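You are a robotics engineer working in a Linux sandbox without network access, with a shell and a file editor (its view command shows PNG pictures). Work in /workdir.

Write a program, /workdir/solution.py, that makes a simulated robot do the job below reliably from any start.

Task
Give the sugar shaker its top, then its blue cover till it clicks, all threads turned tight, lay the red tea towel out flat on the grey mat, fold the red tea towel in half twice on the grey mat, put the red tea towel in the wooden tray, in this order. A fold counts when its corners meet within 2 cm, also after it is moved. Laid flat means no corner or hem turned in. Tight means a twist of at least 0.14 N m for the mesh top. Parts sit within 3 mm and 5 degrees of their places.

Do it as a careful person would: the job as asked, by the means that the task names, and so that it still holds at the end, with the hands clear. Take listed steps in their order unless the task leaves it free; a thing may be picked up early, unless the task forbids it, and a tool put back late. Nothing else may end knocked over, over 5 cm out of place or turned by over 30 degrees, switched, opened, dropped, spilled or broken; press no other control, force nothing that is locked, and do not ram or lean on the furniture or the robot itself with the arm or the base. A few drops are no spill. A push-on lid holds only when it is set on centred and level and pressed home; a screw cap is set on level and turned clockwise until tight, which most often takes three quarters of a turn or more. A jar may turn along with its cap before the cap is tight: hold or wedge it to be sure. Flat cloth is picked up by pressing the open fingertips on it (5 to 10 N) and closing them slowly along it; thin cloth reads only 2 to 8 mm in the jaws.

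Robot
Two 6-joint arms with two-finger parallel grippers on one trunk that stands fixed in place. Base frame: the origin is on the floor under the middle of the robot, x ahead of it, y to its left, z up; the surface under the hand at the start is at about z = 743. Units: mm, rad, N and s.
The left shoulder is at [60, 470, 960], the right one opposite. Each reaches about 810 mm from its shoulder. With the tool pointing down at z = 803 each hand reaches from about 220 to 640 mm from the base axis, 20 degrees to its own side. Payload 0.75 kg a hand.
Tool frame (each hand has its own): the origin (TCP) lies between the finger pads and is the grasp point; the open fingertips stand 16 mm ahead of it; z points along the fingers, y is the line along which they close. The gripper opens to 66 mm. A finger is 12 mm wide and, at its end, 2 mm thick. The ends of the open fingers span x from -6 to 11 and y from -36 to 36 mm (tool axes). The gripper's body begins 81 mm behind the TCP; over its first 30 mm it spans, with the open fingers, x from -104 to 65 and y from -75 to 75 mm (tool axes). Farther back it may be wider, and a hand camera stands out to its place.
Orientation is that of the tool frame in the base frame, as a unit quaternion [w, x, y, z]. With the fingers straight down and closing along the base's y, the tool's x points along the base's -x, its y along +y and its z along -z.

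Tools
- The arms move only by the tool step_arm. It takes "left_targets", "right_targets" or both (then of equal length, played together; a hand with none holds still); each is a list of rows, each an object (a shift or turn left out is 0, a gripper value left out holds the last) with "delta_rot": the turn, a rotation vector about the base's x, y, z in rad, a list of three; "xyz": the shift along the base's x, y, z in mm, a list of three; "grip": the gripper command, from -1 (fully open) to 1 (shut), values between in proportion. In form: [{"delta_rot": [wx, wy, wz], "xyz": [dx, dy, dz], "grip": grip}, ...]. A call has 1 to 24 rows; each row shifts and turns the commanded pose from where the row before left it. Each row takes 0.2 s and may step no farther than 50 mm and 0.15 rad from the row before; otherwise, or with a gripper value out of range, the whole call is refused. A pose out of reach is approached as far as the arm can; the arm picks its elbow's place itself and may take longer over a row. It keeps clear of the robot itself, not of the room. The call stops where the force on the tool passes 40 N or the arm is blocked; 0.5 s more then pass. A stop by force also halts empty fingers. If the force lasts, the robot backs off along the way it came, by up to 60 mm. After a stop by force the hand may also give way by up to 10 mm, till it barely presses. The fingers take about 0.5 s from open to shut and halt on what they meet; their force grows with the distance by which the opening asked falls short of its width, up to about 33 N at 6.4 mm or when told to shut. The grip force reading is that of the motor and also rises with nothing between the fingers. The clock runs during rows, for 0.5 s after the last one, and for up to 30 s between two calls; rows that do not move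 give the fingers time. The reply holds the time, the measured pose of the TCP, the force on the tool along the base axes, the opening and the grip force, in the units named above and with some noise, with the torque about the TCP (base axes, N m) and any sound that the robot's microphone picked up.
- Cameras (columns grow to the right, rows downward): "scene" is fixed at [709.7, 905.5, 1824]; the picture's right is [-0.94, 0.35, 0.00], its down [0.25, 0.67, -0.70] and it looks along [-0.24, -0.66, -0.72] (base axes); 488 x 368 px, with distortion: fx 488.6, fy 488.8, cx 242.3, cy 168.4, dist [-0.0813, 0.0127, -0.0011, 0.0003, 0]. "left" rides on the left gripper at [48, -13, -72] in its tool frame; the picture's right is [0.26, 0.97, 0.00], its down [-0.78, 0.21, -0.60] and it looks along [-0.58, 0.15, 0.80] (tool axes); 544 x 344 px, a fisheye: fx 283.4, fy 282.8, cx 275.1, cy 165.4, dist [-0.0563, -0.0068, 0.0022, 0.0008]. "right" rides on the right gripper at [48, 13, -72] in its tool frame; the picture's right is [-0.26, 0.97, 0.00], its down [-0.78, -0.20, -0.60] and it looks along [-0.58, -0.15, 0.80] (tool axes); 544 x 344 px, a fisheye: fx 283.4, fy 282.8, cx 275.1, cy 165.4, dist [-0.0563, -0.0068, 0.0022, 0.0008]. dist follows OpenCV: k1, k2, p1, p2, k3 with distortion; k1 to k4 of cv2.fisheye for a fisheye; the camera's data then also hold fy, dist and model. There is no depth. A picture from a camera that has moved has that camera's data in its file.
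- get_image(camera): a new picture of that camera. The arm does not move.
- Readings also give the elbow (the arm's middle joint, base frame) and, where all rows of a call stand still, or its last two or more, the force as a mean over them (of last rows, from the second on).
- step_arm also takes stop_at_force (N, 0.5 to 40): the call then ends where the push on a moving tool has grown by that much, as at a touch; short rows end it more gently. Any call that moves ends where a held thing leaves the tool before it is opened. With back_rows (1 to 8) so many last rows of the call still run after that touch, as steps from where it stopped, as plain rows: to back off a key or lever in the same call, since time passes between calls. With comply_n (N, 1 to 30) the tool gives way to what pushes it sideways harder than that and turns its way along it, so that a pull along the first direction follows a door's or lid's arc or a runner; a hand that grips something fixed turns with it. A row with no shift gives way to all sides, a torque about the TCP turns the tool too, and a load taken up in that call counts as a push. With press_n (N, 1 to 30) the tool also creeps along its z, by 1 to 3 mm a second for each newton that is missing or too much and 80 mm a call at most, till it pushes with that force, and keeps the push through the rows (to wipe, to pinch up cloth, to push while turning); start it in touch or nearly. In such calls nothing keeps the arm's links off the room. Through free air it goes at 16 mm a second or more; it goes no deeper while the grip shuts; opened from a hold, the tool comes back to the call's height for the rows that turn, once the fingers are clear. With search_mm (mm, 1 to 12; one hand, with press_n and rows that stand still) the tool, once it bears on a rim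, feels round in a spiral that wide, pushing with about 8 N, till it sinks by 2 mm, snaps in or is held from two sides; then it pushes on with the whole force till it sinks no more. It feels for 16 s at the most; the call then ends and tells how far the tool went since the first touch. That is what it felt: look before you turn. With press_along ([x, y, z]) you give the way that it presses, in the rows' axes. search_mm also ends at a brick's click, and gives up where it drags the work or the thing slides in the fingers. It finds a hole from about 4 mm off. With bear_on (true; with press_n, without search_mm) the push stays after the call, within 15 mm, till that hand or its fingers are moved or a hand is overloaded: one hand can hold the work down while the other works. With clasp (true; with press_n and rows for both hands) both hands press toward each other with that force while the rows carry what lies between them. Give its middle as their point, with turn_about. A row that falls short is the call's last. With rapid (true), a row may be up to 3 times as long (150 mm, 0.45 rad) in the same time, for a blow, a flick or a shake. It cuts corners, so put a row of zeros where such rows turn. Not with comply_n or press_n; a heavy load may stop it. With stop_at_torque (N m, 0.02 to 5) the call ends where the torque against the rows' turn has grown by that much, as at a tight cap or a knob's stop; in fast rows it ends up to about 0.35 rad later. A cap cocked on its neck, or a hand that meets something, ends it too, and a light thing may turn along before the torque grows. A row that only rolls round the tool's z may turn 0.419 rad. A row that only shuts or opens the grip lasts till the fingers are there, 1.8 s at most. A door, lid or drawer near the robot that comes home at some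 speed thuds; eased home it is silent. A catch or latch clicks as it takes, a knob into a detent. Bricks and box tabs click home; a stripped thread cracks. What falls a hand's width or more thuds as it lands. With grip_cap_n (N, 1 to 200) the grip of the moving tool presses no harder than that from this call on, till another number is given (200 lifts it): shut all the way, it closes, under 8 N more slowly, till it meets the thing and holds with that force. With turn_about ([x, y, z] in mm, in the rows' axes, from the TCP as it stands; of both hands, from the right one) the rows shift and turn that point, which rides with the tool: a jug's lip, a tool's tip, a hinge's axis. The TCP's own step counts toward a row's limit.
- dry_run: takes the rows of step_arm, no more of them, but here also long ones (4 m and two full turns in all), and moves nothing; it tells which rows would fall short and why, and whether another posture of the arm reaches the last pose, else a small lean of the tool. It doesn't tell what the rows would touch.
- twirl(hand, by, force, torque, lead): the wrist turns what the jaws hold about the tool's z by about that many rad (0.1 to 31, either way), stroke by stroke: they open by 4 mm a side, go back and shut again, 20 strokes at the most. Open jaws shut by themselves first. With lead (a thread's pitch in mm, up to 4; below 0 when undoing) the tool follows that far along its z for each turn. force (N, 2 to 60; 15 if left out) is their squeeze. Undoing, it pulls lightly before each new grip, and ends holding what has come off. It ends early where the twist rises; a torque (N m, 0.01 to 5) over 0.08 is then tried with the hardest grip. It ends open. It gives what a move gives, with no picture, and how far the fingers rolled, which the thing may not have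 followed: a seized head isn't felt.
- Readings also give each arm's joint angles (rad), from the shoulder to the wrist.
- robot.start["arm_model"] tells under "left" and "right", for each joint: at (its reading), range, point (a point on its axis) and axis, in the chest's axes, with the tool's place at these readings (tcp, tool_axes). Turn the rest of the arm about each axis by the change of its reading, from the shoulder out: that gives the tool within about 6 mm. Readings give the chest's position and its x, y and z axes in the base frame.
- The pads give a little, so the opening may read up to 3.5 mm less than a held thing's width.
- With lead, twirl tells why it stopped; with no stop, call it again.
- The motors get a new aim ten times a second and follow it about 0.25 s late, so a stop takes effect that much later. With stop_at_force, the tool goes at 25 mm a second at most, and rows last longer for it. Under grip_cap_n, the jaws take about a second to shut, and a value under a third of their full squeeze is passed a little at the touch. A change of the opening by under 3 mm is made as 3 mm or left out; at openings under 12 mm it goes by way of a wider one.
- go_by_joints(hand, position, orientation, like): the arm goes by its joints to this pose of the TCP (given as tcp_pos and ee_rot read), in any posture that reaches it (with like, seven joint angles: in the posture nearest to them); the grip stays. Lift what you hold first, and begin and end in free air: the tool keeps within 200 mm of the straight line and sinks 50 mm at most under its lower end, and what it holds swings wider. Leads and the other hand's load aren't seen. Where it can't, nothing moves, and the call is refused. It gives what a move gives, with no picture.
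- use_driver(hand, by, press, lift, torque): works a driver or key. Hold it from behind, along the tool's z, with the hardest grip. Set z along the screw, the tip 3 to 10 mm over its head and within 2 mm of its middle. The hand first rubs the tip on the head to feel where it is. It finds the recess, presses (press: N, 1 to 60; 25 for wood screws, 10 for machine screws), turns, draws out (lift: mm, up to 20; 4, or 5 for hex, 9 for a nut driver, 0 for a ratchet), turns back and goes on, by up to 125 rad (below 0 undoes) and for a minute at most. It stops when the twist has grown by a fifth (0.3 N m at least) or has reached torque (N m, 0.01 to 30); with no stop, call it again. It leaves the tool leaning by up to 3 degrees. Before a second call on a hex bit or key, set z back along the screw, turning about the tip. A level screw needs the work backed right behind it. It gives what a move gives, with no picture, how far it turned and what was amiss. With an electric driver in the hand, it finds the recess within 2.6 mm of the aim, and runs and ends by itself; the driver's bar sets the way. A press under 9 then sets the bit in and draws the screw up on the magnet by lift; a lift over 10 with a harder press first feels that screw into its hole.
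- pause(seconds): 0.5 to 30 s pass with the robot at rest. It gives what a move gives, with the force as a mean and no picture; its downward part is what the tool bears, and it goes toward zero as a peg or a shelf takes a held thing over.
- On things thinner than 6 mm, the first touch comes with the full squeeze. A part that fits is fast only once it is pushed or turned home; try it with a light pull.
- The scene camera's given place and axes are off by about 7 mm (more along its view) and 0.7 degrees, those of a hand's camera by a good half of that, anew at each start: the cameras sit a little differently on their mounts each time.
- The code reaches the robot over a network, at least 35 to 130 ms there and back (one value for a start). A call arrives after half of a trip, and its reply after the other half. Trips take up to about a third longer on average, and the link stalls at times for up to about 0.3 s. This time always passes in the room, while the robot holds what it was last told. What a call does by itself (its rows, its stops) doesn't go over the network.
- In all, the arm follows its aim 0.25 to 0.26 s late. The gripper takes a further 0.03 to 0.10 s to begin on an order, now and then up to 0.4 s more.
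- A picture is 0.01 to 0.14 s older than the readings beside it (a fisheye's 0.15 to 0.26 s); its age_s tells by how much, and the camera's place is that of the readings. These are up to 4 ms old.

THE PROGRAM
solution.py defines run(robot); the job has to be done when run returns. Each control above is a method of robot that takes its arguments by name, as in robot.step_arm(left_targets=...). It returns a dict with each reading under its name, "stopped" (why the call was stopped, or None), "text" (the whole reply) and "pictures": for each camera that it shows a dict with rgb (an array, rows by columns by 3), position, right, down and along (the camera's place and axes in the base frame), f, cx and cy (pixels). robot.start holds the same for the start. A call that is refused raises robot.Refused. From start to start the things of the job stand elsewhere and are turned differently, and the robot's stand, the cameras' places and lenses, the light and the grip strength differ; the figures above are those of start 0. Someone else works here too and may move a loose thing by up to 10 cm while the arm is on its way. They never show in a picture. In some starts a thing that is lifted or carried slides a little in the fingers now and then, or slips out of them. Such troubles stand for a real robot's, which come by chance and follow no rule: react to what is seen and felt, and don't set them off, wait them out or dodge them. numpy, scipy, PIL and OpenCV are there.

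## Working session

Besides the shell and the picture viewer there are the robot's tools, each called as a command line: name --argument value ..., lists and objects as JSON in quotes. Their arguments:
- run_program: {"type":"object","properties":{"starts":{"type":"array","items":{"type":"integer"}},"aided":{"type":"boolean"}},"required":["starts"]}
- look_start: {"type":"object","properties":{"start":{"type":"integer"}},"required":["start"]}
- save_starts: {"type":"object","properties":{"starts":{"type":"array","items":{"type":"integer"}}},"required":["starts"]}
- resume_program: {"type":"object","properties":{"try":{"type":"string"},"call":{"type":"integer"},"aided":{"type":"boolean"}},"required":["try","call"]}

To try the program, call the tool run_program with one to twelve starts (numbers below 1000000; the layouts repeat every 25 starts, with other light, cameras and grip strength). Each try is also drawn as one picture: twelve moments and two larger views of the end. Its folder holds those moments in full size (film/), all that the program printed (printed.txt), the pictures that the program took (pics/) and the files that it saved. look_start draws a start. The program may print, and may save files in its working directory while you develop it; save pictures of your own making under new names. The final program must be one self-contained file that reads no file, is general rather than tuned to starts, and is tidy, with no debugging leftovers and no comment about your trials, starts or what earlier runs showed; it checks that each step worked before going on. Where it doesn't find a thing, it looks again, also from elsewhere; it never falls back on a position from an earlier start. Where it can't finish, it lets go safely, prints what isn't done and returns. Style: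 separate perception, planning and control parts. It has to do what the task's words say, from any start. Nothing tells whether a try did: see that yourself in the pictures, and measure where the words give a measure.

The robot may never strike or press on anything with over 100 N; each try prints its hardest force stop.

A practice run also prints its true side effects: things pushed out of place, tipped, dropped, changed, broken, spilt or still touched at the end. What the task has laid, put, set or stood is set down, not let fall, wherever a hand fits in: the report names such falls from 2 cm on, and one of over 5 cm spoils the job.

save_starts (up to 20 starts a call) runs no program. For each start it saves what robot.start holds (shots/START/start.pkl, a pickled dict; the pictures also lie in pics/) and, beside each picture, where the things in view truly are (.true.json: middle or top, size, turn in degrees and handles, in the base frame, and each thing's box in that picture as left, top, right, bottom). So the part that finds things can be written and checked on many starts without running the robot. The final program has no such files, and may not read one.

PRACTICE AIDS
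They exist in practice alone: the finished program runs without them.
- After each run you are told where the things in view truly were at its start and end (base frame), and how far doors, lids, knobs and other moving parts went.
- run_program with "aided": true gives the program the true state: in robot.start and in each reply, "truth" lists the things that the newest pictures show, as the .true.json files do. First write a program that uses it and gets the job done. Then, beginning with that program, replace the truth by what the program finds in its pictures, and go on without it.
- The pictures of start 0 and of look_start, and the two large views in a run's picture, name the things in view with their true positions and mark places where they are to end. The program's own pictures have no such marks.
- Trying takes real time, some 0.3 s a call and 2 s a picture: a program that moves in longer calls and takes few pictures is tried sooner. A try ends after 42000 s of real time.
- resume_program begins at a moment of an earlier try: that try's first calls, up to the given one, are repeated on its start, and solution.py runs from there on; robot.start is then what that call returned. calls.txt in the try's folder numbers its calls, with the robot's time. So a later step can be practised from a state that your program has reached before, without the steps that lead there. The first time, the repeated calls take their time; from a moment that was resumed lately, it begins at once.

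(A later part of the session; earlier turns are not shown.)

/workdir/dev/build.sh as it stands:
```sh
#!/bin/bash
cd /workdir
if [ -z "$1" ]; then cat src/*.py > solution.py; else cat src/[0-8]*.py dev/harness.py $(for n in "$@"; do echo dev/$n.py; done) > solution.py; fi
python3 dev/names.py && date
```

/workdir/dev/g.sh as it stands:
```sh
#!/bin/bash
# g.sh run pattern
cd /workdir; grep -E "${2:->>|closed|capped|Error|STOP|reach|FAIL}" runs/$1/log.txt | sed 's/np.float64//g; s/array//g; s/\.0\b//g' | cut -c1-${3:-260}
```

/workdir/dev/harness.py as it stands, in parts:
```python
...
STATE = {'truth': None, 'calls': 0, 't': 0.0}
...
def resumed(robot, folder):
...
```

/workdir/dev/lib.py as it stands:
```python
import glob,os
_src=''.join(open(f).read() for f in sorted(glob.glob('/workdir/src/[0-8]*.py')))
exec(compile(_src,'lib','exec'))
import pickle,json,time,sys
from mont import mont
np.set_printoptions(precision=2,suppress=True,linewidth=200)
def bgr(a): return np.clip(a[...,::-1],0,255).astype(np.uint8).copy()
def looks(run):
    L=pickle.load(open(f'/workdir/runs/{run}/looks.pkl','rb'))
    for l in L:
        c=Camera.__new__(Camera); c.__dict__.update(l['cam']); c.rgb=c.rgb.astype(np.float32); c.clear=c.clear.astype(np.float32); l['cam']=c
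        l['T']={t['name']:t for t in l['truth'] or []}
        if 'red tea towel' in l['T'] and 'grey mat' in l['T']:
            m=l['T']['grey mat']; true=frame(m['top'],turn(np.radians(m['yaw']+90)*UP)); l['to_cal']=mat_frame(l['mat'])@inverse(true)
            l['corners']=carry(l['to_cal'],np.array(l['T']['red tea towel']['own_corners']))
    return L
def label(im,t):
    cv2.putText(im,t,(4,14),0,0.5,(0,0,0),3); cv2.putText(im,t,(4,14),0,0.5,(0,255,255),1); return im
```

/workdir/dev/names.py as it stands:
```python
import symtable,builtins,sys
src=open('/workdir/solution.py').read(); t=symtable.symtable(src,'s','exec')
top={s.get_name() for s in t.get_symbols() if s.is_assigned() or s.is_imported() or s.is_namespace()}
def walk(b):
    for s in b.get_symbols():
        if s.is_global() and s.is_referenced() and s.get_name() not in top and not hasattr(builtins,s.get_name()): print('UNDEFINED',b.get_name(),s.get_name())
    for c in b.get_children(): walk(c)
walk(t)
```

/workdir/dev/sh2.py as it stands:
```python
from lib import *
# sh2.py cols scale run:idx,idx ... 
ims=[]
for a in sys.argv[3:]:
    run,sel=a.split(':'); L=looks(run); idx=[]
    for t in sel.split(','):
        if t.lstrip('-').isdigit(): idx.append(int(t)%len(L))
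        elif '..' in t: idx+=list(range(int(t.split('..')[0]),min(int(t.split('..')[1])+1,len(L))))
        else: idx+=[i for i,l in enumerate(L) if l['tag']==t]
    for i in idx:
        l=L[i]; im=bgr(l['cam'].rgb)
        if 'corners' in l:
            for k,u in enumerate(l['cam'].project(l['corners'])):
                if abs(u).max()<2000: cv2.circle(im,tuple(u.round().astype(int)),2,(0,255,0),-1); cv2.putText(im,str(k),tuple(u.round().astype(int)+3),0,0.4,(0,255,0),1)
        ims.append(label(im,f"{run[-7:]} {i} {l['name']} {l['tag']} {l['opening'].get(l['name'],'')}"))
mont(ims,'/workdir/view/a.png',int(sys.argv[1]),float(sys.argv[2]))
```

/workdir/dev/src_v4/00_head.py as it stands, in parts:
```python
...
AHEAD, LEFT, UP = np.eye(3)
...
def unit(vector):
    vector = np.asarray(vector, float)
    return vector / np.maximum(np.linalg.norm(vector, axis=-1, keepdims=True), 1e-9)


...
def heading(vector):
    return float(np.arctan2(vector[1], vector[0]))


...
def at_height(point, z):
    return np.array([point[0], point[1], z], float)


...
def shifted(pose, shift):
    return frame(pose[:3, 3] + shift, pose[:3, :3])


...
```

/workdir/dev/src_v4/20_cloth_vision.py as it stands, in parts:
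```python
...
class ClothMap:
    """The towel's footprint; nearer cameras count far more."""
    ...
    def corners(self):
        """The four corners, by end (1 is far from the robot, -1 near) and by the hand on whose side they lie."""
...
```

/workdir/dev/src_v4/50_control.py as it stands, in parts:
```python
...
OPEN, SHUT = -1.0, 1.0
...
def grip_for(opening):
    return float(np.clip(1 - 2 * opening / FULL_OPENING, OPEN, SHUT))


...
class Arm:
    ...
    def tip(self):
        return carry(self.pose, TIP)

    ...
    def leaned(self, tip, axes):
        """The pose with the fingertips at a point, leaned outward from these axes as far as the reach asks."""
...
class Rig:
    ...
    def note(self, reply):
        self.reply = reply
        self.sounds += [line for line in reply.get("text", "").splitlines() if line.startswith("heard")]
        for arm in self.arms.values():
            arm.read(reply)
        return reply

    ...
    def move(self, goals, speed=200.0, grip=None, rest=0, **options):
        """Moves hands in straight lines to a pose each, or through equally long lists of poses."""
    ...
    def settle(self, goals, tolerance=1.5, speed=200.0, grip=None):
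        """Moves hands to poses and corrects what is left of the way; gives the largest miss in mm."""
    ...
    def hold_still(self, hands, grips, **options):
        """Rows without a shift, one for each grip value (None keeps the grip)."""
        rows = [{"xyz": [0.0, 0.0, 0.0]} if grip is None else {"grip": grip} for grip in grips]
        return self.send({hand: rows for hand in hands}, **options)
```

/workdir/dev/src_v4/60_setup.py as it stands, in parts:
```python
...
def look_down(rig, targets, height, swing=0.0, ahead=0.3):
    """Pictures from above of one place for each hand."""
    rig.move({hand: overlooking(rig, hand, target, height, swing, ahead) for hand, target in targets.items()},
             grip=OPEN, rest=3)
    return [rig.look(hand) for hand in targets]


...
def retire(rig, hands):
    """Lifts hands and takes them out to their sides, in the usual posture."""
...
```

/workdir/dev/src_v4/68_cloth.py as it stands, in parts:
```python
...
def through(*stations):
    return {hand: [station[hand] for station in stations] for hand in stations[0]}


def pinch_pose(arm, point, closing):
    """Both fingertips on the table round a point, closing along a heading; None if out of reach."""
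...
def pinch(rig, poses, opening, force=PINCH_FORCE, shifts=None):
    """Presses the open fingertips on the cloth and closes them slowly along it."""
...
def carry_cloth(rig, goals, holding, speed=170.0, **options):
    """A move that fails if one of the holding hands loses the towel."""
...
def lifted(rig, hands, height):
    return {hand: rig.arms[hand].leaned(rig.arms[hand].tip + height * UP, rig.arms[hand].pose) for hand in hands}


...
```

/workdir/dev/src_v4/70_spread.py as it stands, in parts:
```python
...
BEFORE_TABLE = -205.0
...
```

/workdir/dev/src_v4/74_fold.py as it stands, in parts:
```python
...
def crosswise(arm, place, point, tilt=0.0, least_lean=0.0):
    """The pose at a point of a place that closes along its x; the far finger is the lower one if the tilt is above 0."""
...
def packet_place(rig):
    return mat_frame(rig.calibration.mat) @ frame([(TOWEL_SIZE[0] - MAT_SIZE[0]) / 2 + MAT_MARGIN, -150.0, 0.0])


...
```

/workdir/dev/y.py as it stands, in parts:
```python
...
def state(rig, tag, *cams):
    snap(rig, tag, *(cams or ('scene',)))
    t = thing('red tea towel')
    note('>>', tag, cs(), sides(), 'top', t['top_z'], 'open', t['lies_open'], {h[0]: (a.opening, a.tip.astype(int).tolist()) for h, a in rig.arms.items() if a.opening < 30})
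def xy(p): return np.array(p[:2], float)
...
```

```bash
cd /workdir/dev && ./g.sh 044_start11 && python3 sh2.py 4 0.7 044_start11:ready,slid,closed,lifted
```

```text
[2 217s] >> start [[447, -246, 744], [446, -245, 746], [455, 165, 745], [453, 167, 744]] [2, 411, 3, 414] top 752 open 0.51 {}
[9 224s] >> ready [[447, -246, 744], [446, -245, 746], [455, 165, 745], [453, 167, 744]] [2, 411, 3, 414] top 752 open 0.51 {}
[13 228s] >> slid [[443, -235, 744], [444, -231, 747], [450, 153, 745], [449, 155, 744]] [5, 385, 2, 391] top 764 open 0.46 {}
[16 232s] look 5 right closed can [625, -351, 781] y-95 t0 | top [605, -514, 750] y-123 t0 | cover [568, 251, 746] y-97 t0 | towel own [[432, -241, 746], [430, -247, 751], [444, 156, 746], [439, 156, 744]] top 763 open 0.46
[17 232s] look 6 left closed can [625, -351, 781] y-95 t0 | top [605, -514, 750] y-123 t0 | cover [568, 251, 746] y-97 t0 | towel own [[432, -241, 746], [430, -247, 751], [444, 156, 746], [439, 156, 744]] top 763 open 0.46
[17 232s] >> closed [[436, -242, 746], [434, -248, 751], [453, 154, 746], [448, 154, 744]] [8, 403, 5, 397] top 763 open 0.46 {'l': (9.5, [393, 136, 749]), 'r': (3.3, [387, -208, 753])}
[20 234s] >> lifted [[431, -231, 810], [433, -234, 829], [428, 145, 783], [453, 156, 744]] [19, 382, 48, 395] top 835 open 0.43 {'l': (8.8, [391, 120, 818]), 'r': (3.3, [386, -194, 828])}
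```

View /workdir/view/a.png

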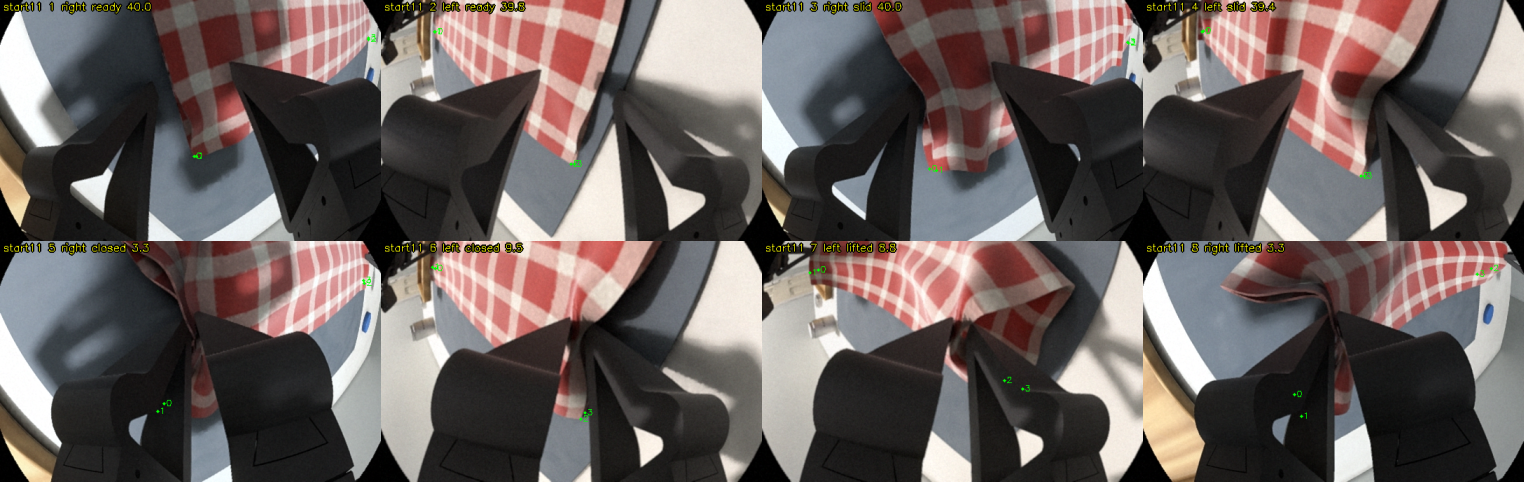

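```bash
cd /workdir && cat >> dev/y.py <<'E'
def zip_ridge(rig, opening, insets, first=4.0, jaw=34.0, height=5.0, width=None):
    R = rig.arms['right']; retire(rig, ['left']); c = corners()
    r, l = xy(c[:2].mean(0)), xy(c[2:].mean(0))
    if r[1] > l[1]: r, l = l, r
    along = unit(l - r); near = np.array([-along[1], along[0]])
    cloth = ClothMap(look_down(rig, {'right': (r + l) / 2 + 100 * near}, 200.0))
    rel = cloth.outline - (r + l) / 2; edge = np.median((rel @ near)[(abs(rel @ along) < 35) & (rel @ near > 60)])
    crease = (r + l) / 2 + edge * near; note('>> width', edge)
    pinch(rig, {'right': pinch_pose(R, crease - first * near, heading(along))}, opening, 8.0)
    state(rig, 'zip', 'right')
    axes, floor = R.pose, R.tip[2]
    for inset in insets:
        rig.move({'right': shifted(R.pose, 10 * UP)}, speed=60.0)
        rig.hold_still(['right'], [grip_for(jaw)])
        rig.settle({'right': R.leaned(at_height(crease - inset * near, floor + height), axes)}, tolerance=2.5, speed=60.0)
        state(rig, 'zip', 'right')
        rig.hold_still(['right'], [SHUT, None])
        state(rig, 'zip', 'right')
def lay_standing(rig, arm, place, finish, least_lean=0.0):
    def station(x, height, tilt=0.0): return {arm.hand: crosswise(arm, place, [x, 0.0, height], tilt, least_lean)}
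    carry_cloth(rig, through(station(BEFORE_TABLE, 218.0), station(BEFORE_TABLE, 105.0), station(-70.0, 68.0),
                             station(finish - 40, 45.0), station(finish - 8, 22.0)), [arm.hand], speed=130.0)
    rig.settle(station(finish, 4.0), tolerance=3.0, speed=60.0)
    state(rig, 'down', 'right')
    rig.hold_still([arm.hand], [grip_for(24.0)])
    rig.move(station(finish, 70.0), speed=80.0, rest=2)
    state(rig, 'released', 'right')
E
cat > dev/y1.py <<'E'
def experiment(robot):
    rig = resumed(robot, '041_start11'); state(rig, 'start'); R = rig.arms['right']
    zip_ridge(rig, 62.0, (26, 48, 68))
    carry_cloth(rig, lifted(rig, ['right'], 212.0), ['right'], speed=120.0, rest=2)
    state(rig, 'hung')
    lay_standing(rig, R, packet_place(rig), 62.0)
    STATE['tag'] = 'packet'; look_down(rig, {'right': corners().mean(0) + [100, -60, 0]}, 200.0); state(rig, 'packet')
E
dev/build.sh hooks y y1
```

```text
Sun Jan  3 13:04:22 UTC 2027
```

resume_program --try "041_start11" --call 134 --aided true

```text
start 11: the program ran to its end; ended at 280 s after 53 calls; force stops 0; side effects: none; picture: runs/045_start11/film.png
truly, at the start (base frame, mm): shaker can middle [625.0, -351.0, 781.0], turned -95.0 degrees; mesh top middle [605.0, -514.0, 750.0], turned -123.0 degrees; blue cover middle [568.0, 251.0, 746.0], turned -97.0 degrees; red tea towel middle [428.0, 341.0, 762.0], its own corners [[390.0, 315.0, 742.0], [424.0, 227.0, 741.0], [496.0, 242.0, 770.0], [512.0, 443.0, 741.0]], 26% lying open; grey mat top [443.0, -60.0, 743.0], turned -90.0 degrees; linen tray top [408.0, -452.0, 745.0], turned -91.0 degrees; tea towel middle [68.0, 948.0, 913.0], its own corners [[-46.0, 781.0, 911.0], [-41.0, 783.0, 913.0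], [-42.0, 790.0, 914.0], [-42.0, 794.0, 916.0]], 26% lying open; wooden tray middle [408.0, -452.0, 752.0], turned -91.0 degrees
truly, at the end (base frame, mm): shaker can middle [625.0, -351.0, 781.0], turned -95.0 degrees; mesh top middle [605.0, -514.0, 750.0], turned -123.0 degrees; blue cover middle [568.0, 251.0, 746.0], turned -97.0 degrees; red tea towel middle [412.0, -236.0, 747.0], its own corners [[308.0, -199.0, 745.0], [315.0, -203.0, 744.0], [305.0, -167.0, 746.0], [303.0, -168.0, 744.0]], 29% lying open; grey mat top [443.0, -60.0, 743.0], turned -90.0 degrees; linen tray top [408.0, -452.0, 745.0], turned -91.0 degrees; wooden tray middle [408.0, -452.0, 752.0], turned -91.0 degrees; tea towel middle [68.0, 948.0, 913.0], its own corners [[-46.0, 781.0, 911.0], [-41.0, 783.0, 913.0], [-42.0, 790.0, 914.0], [-42.0, 794.0, 916.0]], 26% lying open
```

```bash
cd /workdir/dev && ./g.sh 045_start11 '>> ' && python3 sh2.py 4 0.7 045_start11:zip,hung,down,released,packet
```

```text
[2 217s] >> start [[447, -246, 744], [446, -245, 746], [455, 165, 745], [453, 167, 744]] [2, 411, 3, 414] top 752 open 0.51 {}
[6 223s] >> width 129.98381090465963
[14 241s] >> < pinch aim [([324, -37, 745])] lean [0] r:w2.6 tip[326 -34 744] c1@226
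[15 241s] >> zip [[431, -235, 744], [430, -234, 746], [446, 160, 745], [444, 163, 744]] [2, 396, 4, 400] top 763 open 0.48 {'r': (2.6, [326, -34, 744])}
[20 245s] >> zip [[431, -235, 744], [431, -234, 746], [444, 157, 745], [443, 160, 744]] [2, 393, 3, 397] top 770 open 0.48 {}
[23 247s] >> zip [[412, -232, 744], [411, -231, 746], [443, 153, 745], [441, 155, 744]] [2, 387, 3, 390] top 771 open 0.46 {'r': (4, [347, -39, 748])}
[28 252s] >> zip [[410, -232, 744], [409, -231, 746], [443, 153, 745], [441, 155, 744]] [2, 387, 3, 390] top 777 open 0.46 {}
[31 254s] >> zip [[411, -221, 744], [410, -218, 746], [440, 137, 746], [439, 139, 744]] [4, 358, 3, 363] top 781 open 0.43 {'r': (3.1, [369, -36, 749])}
[35 257s] >> zip [[411, -220, 744], [409, -218, 746], [440, 137, 746], [439, 139, 744]] [3, 358, 3, 362] top 781 open 0.43 {}
[38 259s] >> zip [[411, -208, 744], [409, -205, 746], [442, 132, 746], [441, 135, 744]] [4, 340, 4, 346] top 788 open 0.41 {'r': (3.1, [390, -39, 751])}
[40 262s] >> hung [[419, -41, 783], [409, -46, 789], [443, -36, 787], [435, -44, 778]] [12, 35, 14, 17] top 995 open 0.07 {'r': (3.1, [390, -35, 962])}
[47 274s] >> down [[324, -190, 745], [331, -194, 744], [321, -158, 746], [319, -159, 744]] [8, 37, 3, 31] top 791 open 0.26 {'r': (3.1, [487, -209, 748])}
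[50 277s] >> released [[314, -198, 745], [319, -202, 744], [310, -166, 746], [308, -167, 744]] [7, 37, 3, 32] top 764 open 0.29 {'r': (24, [477, -221, 792])}
[53 279s] >> packet [[313, -198, 745], [319, -202, 744], [310, -166, 746], [308, -167, 744]] [8, 37, 3, 31] top 764 open 0.29 {}
```

View /workdir/view/a.png

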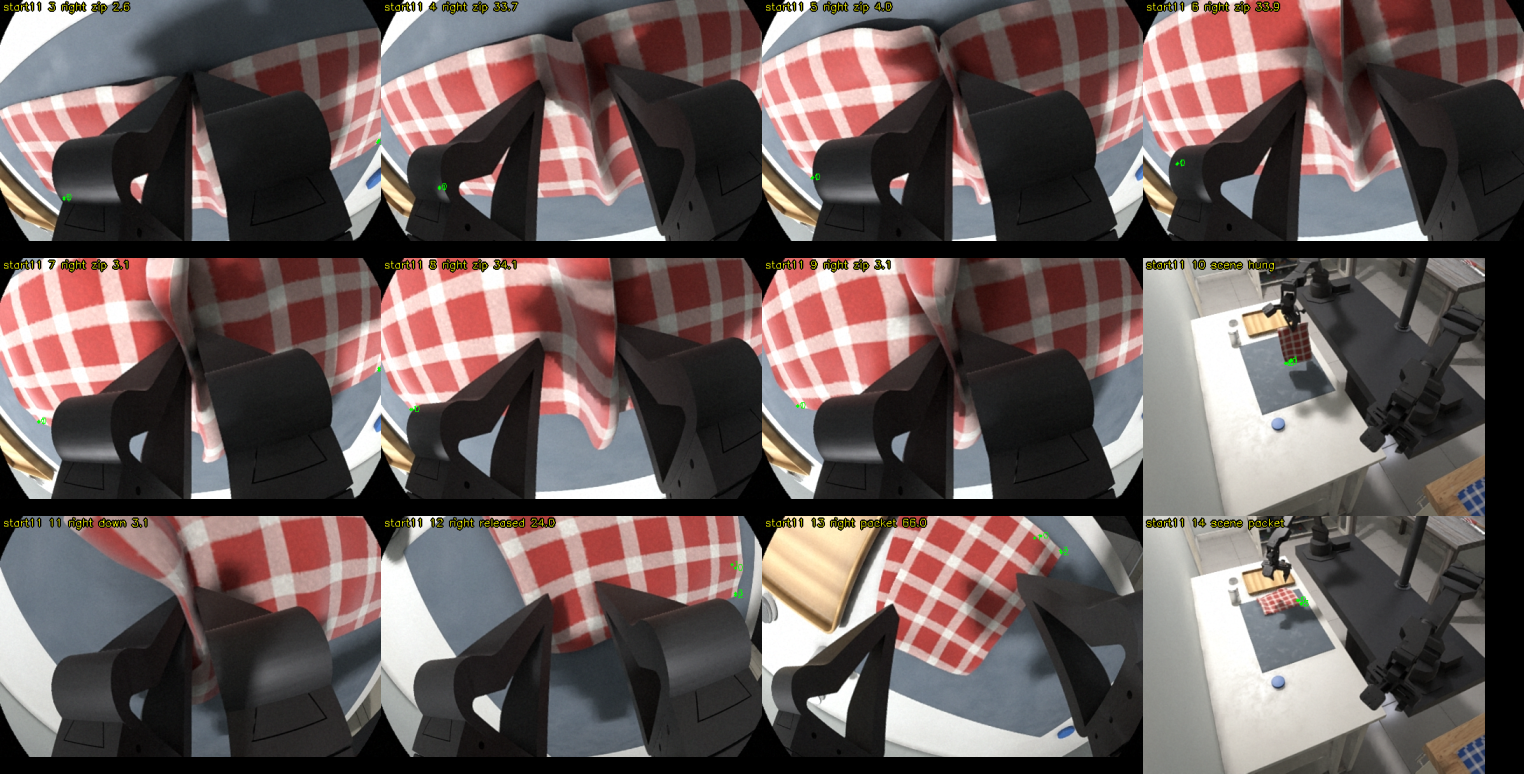

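```bash
cd /workdir && wc -l src/*.py dev/*.py | tail -60 && cat src/00_head.py src/50_control.py
```

```text
    35 dev/g5.py
    18 dev/g6.py
    89 dev/harness.py
    43 dev/hooks.py
    17 dev/k1.py
    24 dev/k10.py
    29 dev/k11.py
    33 dev/k12.py
    12 dev/k2.py
    11 dev/k3.py
    31 dev/k4.py
    10 dev/k5.py
     7 dev/k6.py
    13 dev/k7.py
    22 dev/k8.py
    34 dev/k9.py
    13 dev/kin.py
    14 dev/layouts.py
    18 dev/lib.py
    25 dev/m1.py
    17 dev/m2.py
    13 dev/mont.py
     8 dev/names.py
    38 dev/ov.py
    22 dev/p1.py
    13 dev/p2.py
    18 dev/p3.py
    10 dev/p4.py
    19 dev/p5.py
    15 dev/p6.py
    19 dev/p7.py
    21 dev/pv.py
    18 dev/pv2.py
    14 dev/q1.py
    17 dev/q2.py
    51 dev/s1.py
     7 dev/s2.py
    17 dev/s3.py
    16 dev/s4.py
     3 dev/s5.py
    15 dev/sh.py
    16 dev/sh2.py
    11 dev/show.py
    34 dev/t1.py
    18 dev/t2.py
    20 dev/t3.py
    14 dev/t4.py
    29 dev/tops.py
    34 dev/x1.py
    53 dev/x2.py
    48 dev/x3.py
     4 dev/x4.py
    18 dev/x5.py
    25 dev/x6.py
    28 dev/x7.py
    40 dev/x8.py
    92 dev/y.py
     7 dev/y1.py
    12 dev/z.py
  4136 total
"""Assemble the sugar shaker, then spread, fold and put away the red tea towel."""
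import collections
import copy
import itertools

import cv2
import numpy as np
from scipy.optimize import least_squares
from scipy.spatial.transform import Rotation

HANDS = ("left", "right")
SIDE = {"left": 1.0, "right": -1.0}
AHEAD, LEFT, UP = np.eye(3)

# Sizes of the things and heights of the surfaces, in mm.
TABLE_Z = 740.0
MAT_Z = 743.0
MAT_SIZE = np.array([350.0, 480.0])
TABLE_AREA = (220.0, 860.0, -720.0, 700.0)
TOWEL_SIZE = np.array([280.0, 410.0])
TRAY_SIZE = np.array([280.0, 220.0])
TRAY_FLOOR_Z = 745.0
TRAY_RIM_Z = 765.0

# The hand, in the tool's frame: the point between the fingertips, one finger from its inner face outward,
# and balls (centre and radius) that enclose the whole.
TIP = np.array([3.0, 0.0, 15.0])
FINGER_HULL = np.array([[-3, -1, 15], [10, -1, 15], [10, 3, 15], [-3, 3, 15], [-10, -1, -60], [22, -1, -55],
                        [24, 14, -25], [28, 26, -45], [30, 29, -70], [-10, -1, -80]], float)
HAND_BALLS = np.array([[0, 25, -5, 28], [0, -25, -5, 28], [0, 35, -45, 38], [0, -35, -45, 38], [0, 45, -95, 48],
                       [0, -45, -95, 48], [-75, 0, -105, 52], [50, 0, -85, 42], [0, 0, -150, 60]], float)


class Failure(Exception):
    """A step could not be finished."""


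# ======================================================================================
# Geometry
# ======================================================================================

def turn(vector):
    return cv2.Rodrigues(np.asarray(vector, float))[0]


def turn_vector(matrix):
    return Rotation.from_matrix(matrix).as_rotvec()


def unit(vector):
    vector = np.asarray(vector, float)
    return vector / np.maximum(np.linalg.norm(vector, axis=-1, keepdims=True), 1e-9)


def length(vector):
    return np.linalg.norm(vector, axis=-1)


def heading(vector):
    return float(np.arctan2(vector[1], vector[0]))


def level_direction(angle):
    return np.array([np.cos(angle), np.sin(angle), 0.0])


def wrap(angle):
    return (angle + np.pi) % (2 * np.pi) - np.pi


def at_height(point, z):
    return np.array([point[0], point[1], z], float)


def frame(position, axes=np.eye(3)):
    pose = np.eye(4)
    pose[:3, :3] = axes
    pose[:3, 3] = position
    return pose


def inverse(pose):
    return frame(-pose[:3, :3].T @ pose[:3, 3], pose[:3, :3].T)


def carry(pose, points):
    return np.asarray(points, float) @ pose[:3, :3].T + pose[:3, 3]


def shifted(pose, shift):
    return frame(pose[:3, 3] + shift, pose[:3, :3])


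def blend(start, end, share):
    axes = turn(share * turn_vector(end[:3, :3] @ start[:3, :3].T)) @ start[:3, :3]
    return frame(start[:3, 3] + share * (end[:3, 3] - start[:3, 3]), axes)


def pose_gap(start, end):
    """Distance and angle between two poses."""
    return length(end[:3, 3] - start[:3, 3]), length(turn_vector(end[:3, :3] @ start[:3, :3].T))


def tool_pose(position, azimuth, lean=0.0, roll=0.0):
    """The fingers point down, lean toward the azimuth and close across it."""
    axes = turn(azimuth * UP) @ turn([0, -lean, 0]) @ np.diag([-1.0, 1.0, -1.0]) @ turn(roll * UP)
    return frame(position, axes)


def tip_pose(tip, axes):
    """The pose with these axes that puts the fingertips at a point."""
    return frame(np.asarray(tip, float) - axes[:3, :3] @ TIP, axes[:3, :3])


def other(hand):
    return HANDS[1 - HANDS.index(hand)]


class Chain:
    """Kinematics of one arm."""

    JOINTS = [0, 1, 3, 4, 5, 6]
    STRAIGHTEST_ELBOW = 0.45

    def __init__(self, model, chest):
        self.home = np.array(model["at"])[self.JOINTS]
        self.points = np.array(model["point"])[self.JOINTS] + chest
        self.axes = unit(np.array(model["axis"])[self.JOINTS])
        self.limits = np.array(model["range"])[self.JOINTS].T
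        self.limits[0, 2] = self.STRAIGHTEST_ELBOW
        tool_axes = Rotation.from_matrix(np.array(model["tool_axes"]).T).as_matrix()
        self.tool = frame(np.array(model["tcp"]) + chest, tool_axes)
        self.shoulder = self.points[1]

    def links(self, joints):
        """The tool's pose and, for each joint, its axis and a point on it."""
        pose, axes, points = np.eye(4), [], []
        for axis, point, angle in zip(self.axes, self.points, joints - self.home):
            axes.append(pose[:3, :3] @ axis)
            points.append(carry(pose, point))
            rotation = turn(axis * angle)
            pose = pose @ frame(point - rotation @ point, rotation)
        return pose @ self.tool, np.array(axes), np.array(points)

    def pose(self, joints):
        return self.links(joints)[0]

    def solve(self, goal, joints):
        """Joint angles near the given ones that reach the goal, and the miss in mm."""
        for _ in range(40):
            pose, axes, points = self.links(joints)
            error = np.r_[goal[:3, 3] - pose[:3, 3], 200 * turn_vector(goal[:3, :3] @ pose[:3, :3].T)]
            if length(error) < 0.05:
                break
            jacobian = np.hstack([np.cross(axes, pose[:3, 3] - points), 200 * axes])
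            step = np.linalg.solve(jacobian @ jacobian.T + 25 * np.eye(6), jacobian @ error)
            joints = np.clip(joints + step * min(1.0, 0.4 / np.abs(step).max()), *self.limits)
        return joints, length(error)


# ======================================================================================
# Control
# ======================================================================================

OPEN, SHUT = -1.0, 1.0
FULL_OPENING = 66.0
ROW_TIME = 0.2
PRESS_LEAD = 10.0


def grip_for(opening):
    return float(np.clip(1 - 2 * opening / FULL_OPENING, OPEN, SHUT))


def read_pose(reply, hand):
    w, x, y, z = reply[hand + "_ee_rot"]
    return frame(reply[hand + "_tcp_pos"], Rotation.from_quat([x, y, z, w]).as_matrix())


class Arm:
    """One arm: its true pose, and commands that make up for its joints' friction and sag."""

    def __init__(self, hand, calibration):
        self.hand, self.calibration, self.chain = hand, calibration, calibration.chains[hand]
        self.lead = np.zeros(6)
        self.joints = None
        self.hold = None

    def read(self, reply):
        self.joints = np.array(reply[self.hand + "_joint angles"])[Chain.JOINTS]
        self.reading = read_pose(reply, self.hand)
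        self.opening = reply[self.hand + "_grip_width"]
        self.force = np.array(reply[self.hand + "_wrist_force"])
        self.moment = np.array(reply[self.hand + "_moment"])

    @property
    def pose(self):
        return self.calibration.correction(self.hand, self.joints) @ self.reading

    @property
    def position(self):
        return self.pose[:3, 3]

    @property
    def tip(self):
        return carry(self.pose, TIP)

    def balls(self):
        """Centres and radii of balls that together enclose the arm."""
        joints = self.chain.links(self.joints + self.calibration.offsets[self.hand])[2]
        links = np.vstack([np.linspace(joints[1], joints[2], 7), np.linspace(joints[2], joints[4], 7)])
        return (np.vstack([links, carry(self.pose, HAND_BALLS[:, :3])]),
                np.r_[np.full(7, 65.0), np.full(7, 50.0), HAND_BALLS[:, 3]])

    def bearing(self, point):
        """The direction from this arm's shoulder to a point."""
        return heading(np.asarray(point)[:2] - self.chain.shoulder[:2])

    def distance(self, point):
        return length(np.asarray(point)[:2] - self.chain.shoulder[:2])

    def joints_for(self, goal):
        """Joint angles for a pose in the usual posture, and the miss in mm."""
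        waist = self.chain.home[0] + self.chain.axes[0, 2] * wrap(self.bearing(goal[:3, 3])
                                                                  - self.bearing(self.chain.points[4]))
        return self.chain.solve(goal, np.array([waist, 0.4, 1.5, 0.0, 1.1, 0.0]))

    def reaches(self, goal):
        joints, miss = self.joints_for(goal)
        return miss < 0.5 and joints[1] < 1.14 and joints[2] > 0.6 and abs(joints[5]) < 2.9

    def leaned(self, tip, axes):
        """The pose with the fingertips at a point, leaned outward from these axes as far as the reach asks."""
        hinge = np.cross(level_direction(self.bearing(tip)), UP)
        for lean in np.arange(0.0, 1.7, 0.05):
            pose = tip_pose(tip, turn(hinge * lean) @ axes[:3, :3])
            if self.reaches(pose):
                return pose
        raise Failure(f"a place is out of the {self.hand} arm's reach")

    def friction_and_sag(self, joints):
        radius = self.distance(self.chain.links(joints)[2][4])
        return (np.array([0.0025, 0.008 + 2.3e-5 * radius, 0.007, 0.0015, 0.003, 0.002]),
                np.array([0.0, 0.004 - 3.7e-5 * radius, -0.005, 0.0, 0.0, 0.0]))

    def rebase(self, push):
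        """Notes that the robot has set its commanded pose this far beyond the measured one."""
        command = self.chain.solve(shifted(self.chain.pose(self.joints), push), self.joints)[0]
        self.lead = command - self.joints - self.friction_and_sag(self.joints)[1]

    def rows(self, poses):
        """The shifts and turns, one for each pose, that take the tool through these true poses."""
        offsets = self.calibration.offsets[self.hand]
        joints, lead = self.joints, self.lead
        aim = self.chain.pose(joints + lead + self.friction_and_sag(joints)[1])
        steps = []
        for pose in poses:
            wanted = self.chain.solve(pose, joints + offsets)[0] - offsets
            friction, sag = self.friction_and_sag(wanted)
            lead = np.clip(lead + (wanted - joints) * np.maximum(friction / 0.002, 1.0), -friction, friction)
            command = self.chain.pose(wanted + lead + sag)
            steps.append(np.r_[command[:3, 3] - aim[:3, 3], turn_vector(command[:3, :3] @ aim[:3, :3].T)])
            joints, aim = wanted, command
        self.plan = (self.joints, joints, lead)
        return np.array(steps)

    def review(self):
        """Updates the joints' lead after the planned rows have run."""
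        before, wanted, lead = self.plan
        friction = self.friction_and_sag(wanted)[0]
        moved = self.joints - before
        sliding = (np.abs(moved) > 0.004) & (moved * lead > 0)
        self.lead = np.where(sliding, np.sign(lead) * friction,
                             np.clip(lead + wanted - self.joints, -friction, friction))


class Rig:
    """Both arms and the cameras, in true base coordinates."""

    def __init__(self, robot):
        self.robot, start = robot, robot.start
        chest = np.array(start["chest position"])
        chains = {hand: Chain(start["arm_model"][hand], chest) for hand in HANDS}
        seats = {hand: inverse(read_pose(start, hand)) @ Camera(start["pictures"][hand]).pose for hand in HANDS}
        self.calibration = Calibration(chains, seats)
        self.arms = {hand: Arm(hand, self.calibration) for hand in HANDS}
        self.steady = True
        self.sounds = []
        self.note(start)

    def note(self, reply):
        self.reply = reply
        self.sounds += [line for line in reply.get("text", "").splitlines() if line.startswith("heard")]
        for arm in self.arms.values():
            arm.read(reply)
        return reply

    def pause(self, seconds=0.5):
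        self.steady = True
        return self.note(self.robot.pause(seconds=seconds))

    def shot(self, name):
        """An uncorrected picture with the joint angles that go with it."""
        if not self.steady:
            self.pause()
        camera = Camera(self.robot.get_image(camera=name)["pictures"][name])
        if name == "scene":
            return name, camera, None
        camera.mask_fingers(camera.pose @ inverse(self.calibration.seat(name)), self.arms[name].opening)
        return name, camera, self.arms[name].joints

    def look(self, name, hide_arms=True):
        camera = self.calibration.corrected(*self.shot(name))
        for hand in HANDS:
            if hide_arms and hand != name:
                camera.mask_balls(*self.arms[hand].balls())
        return camera

    def send(self, rows, **options):
        """Plays rows (lists of dicts by hand) in as many calls as needed; ends at a stop."""
        count = len(next(iter(rows.values())))
        self.steady = False
        for first in range(0, count, 24):
            targets = {hand + "_targets": part[first:first + 24] for hand, part in rows.items()}
            reply = self.note(self.robot.step_arm(**targets, **options))
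            if reply["stopped"]:
                break
        for arm in (self.arms[hand] for hand in rows):
            if reply["stopped"]:
                arm.rebase(np.zeros(3))
            elif "press_n" in options:
                arm.rebase(PRESS_LEAD * unit(options.get("press_along", arm.reading[:3, 2])))
        return reply

    def move(self, goals, speed=200.0, grip=None, rest=0, **options):
        """Moves hands in straight lines to a pose each, or through equally long lists of poses."""
        routes = {hand: [self.arms[hand].pose] + (goal if isinstance(goal, list) else [goal])
                  for hand, goal in goals.items()}
        poses = {hand: [] for hand in routes}
        for leg in range(1, len(next(iter(routes.values())))):
            gaps = np.array([pose_gap(route[leg - 1], route[leg]) for route in routes.values()]).max(0)
            count = max(1, int(np.ceil(max(gaps[0] / (speed * ROW_TIME), gaps[1] / min(0.13, speed / 600)) - 0.1)))
            for hand, route in routes.items():
                poses[hand] += [blend(route[leg - 1], route[leg], (k + 1) / count) for k in range(count)]
        steps = {hand: self.arms[hand].rows(part) for hand, part in poses.items()}
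        sizes = np.max([np.maximum(length(part[:, :3]) / 49.0, length(part[:, 3:]) / 0.147)
                        for part in steps.values()], axis=0)
        rows = {hand: [] for hand in steps}
        for hand, part in steps.items():
            for step, pieces in zip(part, np.maximum(np.ceil(sizes), 1).astype(int)):
                rows[hand] += [{"xyz": (step[:3] / pieces).tolist(), "delta_rot": (step[3:] / pieces).tolist()}] * pieces
            rows[hand] += [{"xyz": [0.0, 0.0, 0.0]}] * rest
            if grip is not None:
                rows[hand] = [dict(row, grip=grip) for row in rows[hand]]
        reply = self.send(rows, **options)
        for hand in routes:
            if not reply["stopped"] and "press_n" not in options:
                self.arms[hand].review()
        self.steady = rest >= 2 and not reply["stopped"]
        return reply

    def settle(self, goals, tolerance=1.5, speed=200.0, grip=None):
        """Moves hands to poses and corrects what is left of the way; gives the largest miss in mm."""
        for attempt in range(4):
            self.move(goals, speed=speed if attempt == 0 else 50.0, grip=grip, rest=2)
            gaps = {hand: pose_gap(self.arms[hand].pose, goal[-1] if isinstance(goal, list) else goal)
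                    for hand, goal in goals.items()}
            misses = {hand: max(gap[0], 100 * gap[1]) for hand, gap in gaps.items()}
            goals = {hand: goal[-1] if isinstance(goal, list) else goal
                     for hand, goal in goals.items() if misses[hand] > tolerance}
            if not goals:
                break
        return max(misses.values())

    def roll(self, hand, angle, step=0.4, **options):
        """Turns a tool about its own axis; positive is clockwise as the hand sees it."""
        count = max(1, int(np.ceil(abs(angle) / step)))
        row = {"delta_rot": (self.arms[hand].reading[:3, 2] * angle / count).tolist()}
        return self.send({hand: [row] * count}, **options)

    def untangle(self, hand, pose):
        """Takes an arm in free air to a pose by its joints, which restores the usual posture."""
        arm = self.arms[hand]
        x, y, z, w = Rotation.from_matrix(pose[:3, :3]).as_quat()
        like = np.insert(arm.joints_for(pose)[0], 2, 0.0)
        self.note(self.robot.go_by_joints(hand=hand, position=pose[:3, 3].tolist(), orientation=[w, x, y, z],
                                          like=like.tolist()))
        self.steady = False
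        arm.rebase(np.zeros(3))

    def hold_still(self, hands, grips, **options):
        """Rows without a shift, one for each grip value (None keeps the grip)."""
        rows = [{"xyz": [0.0, 0.0, 0.0]} if grip is None else {"grip": grip} for grip in grips]
        return self.send({hand: rows for hand in hands}, **options)
```

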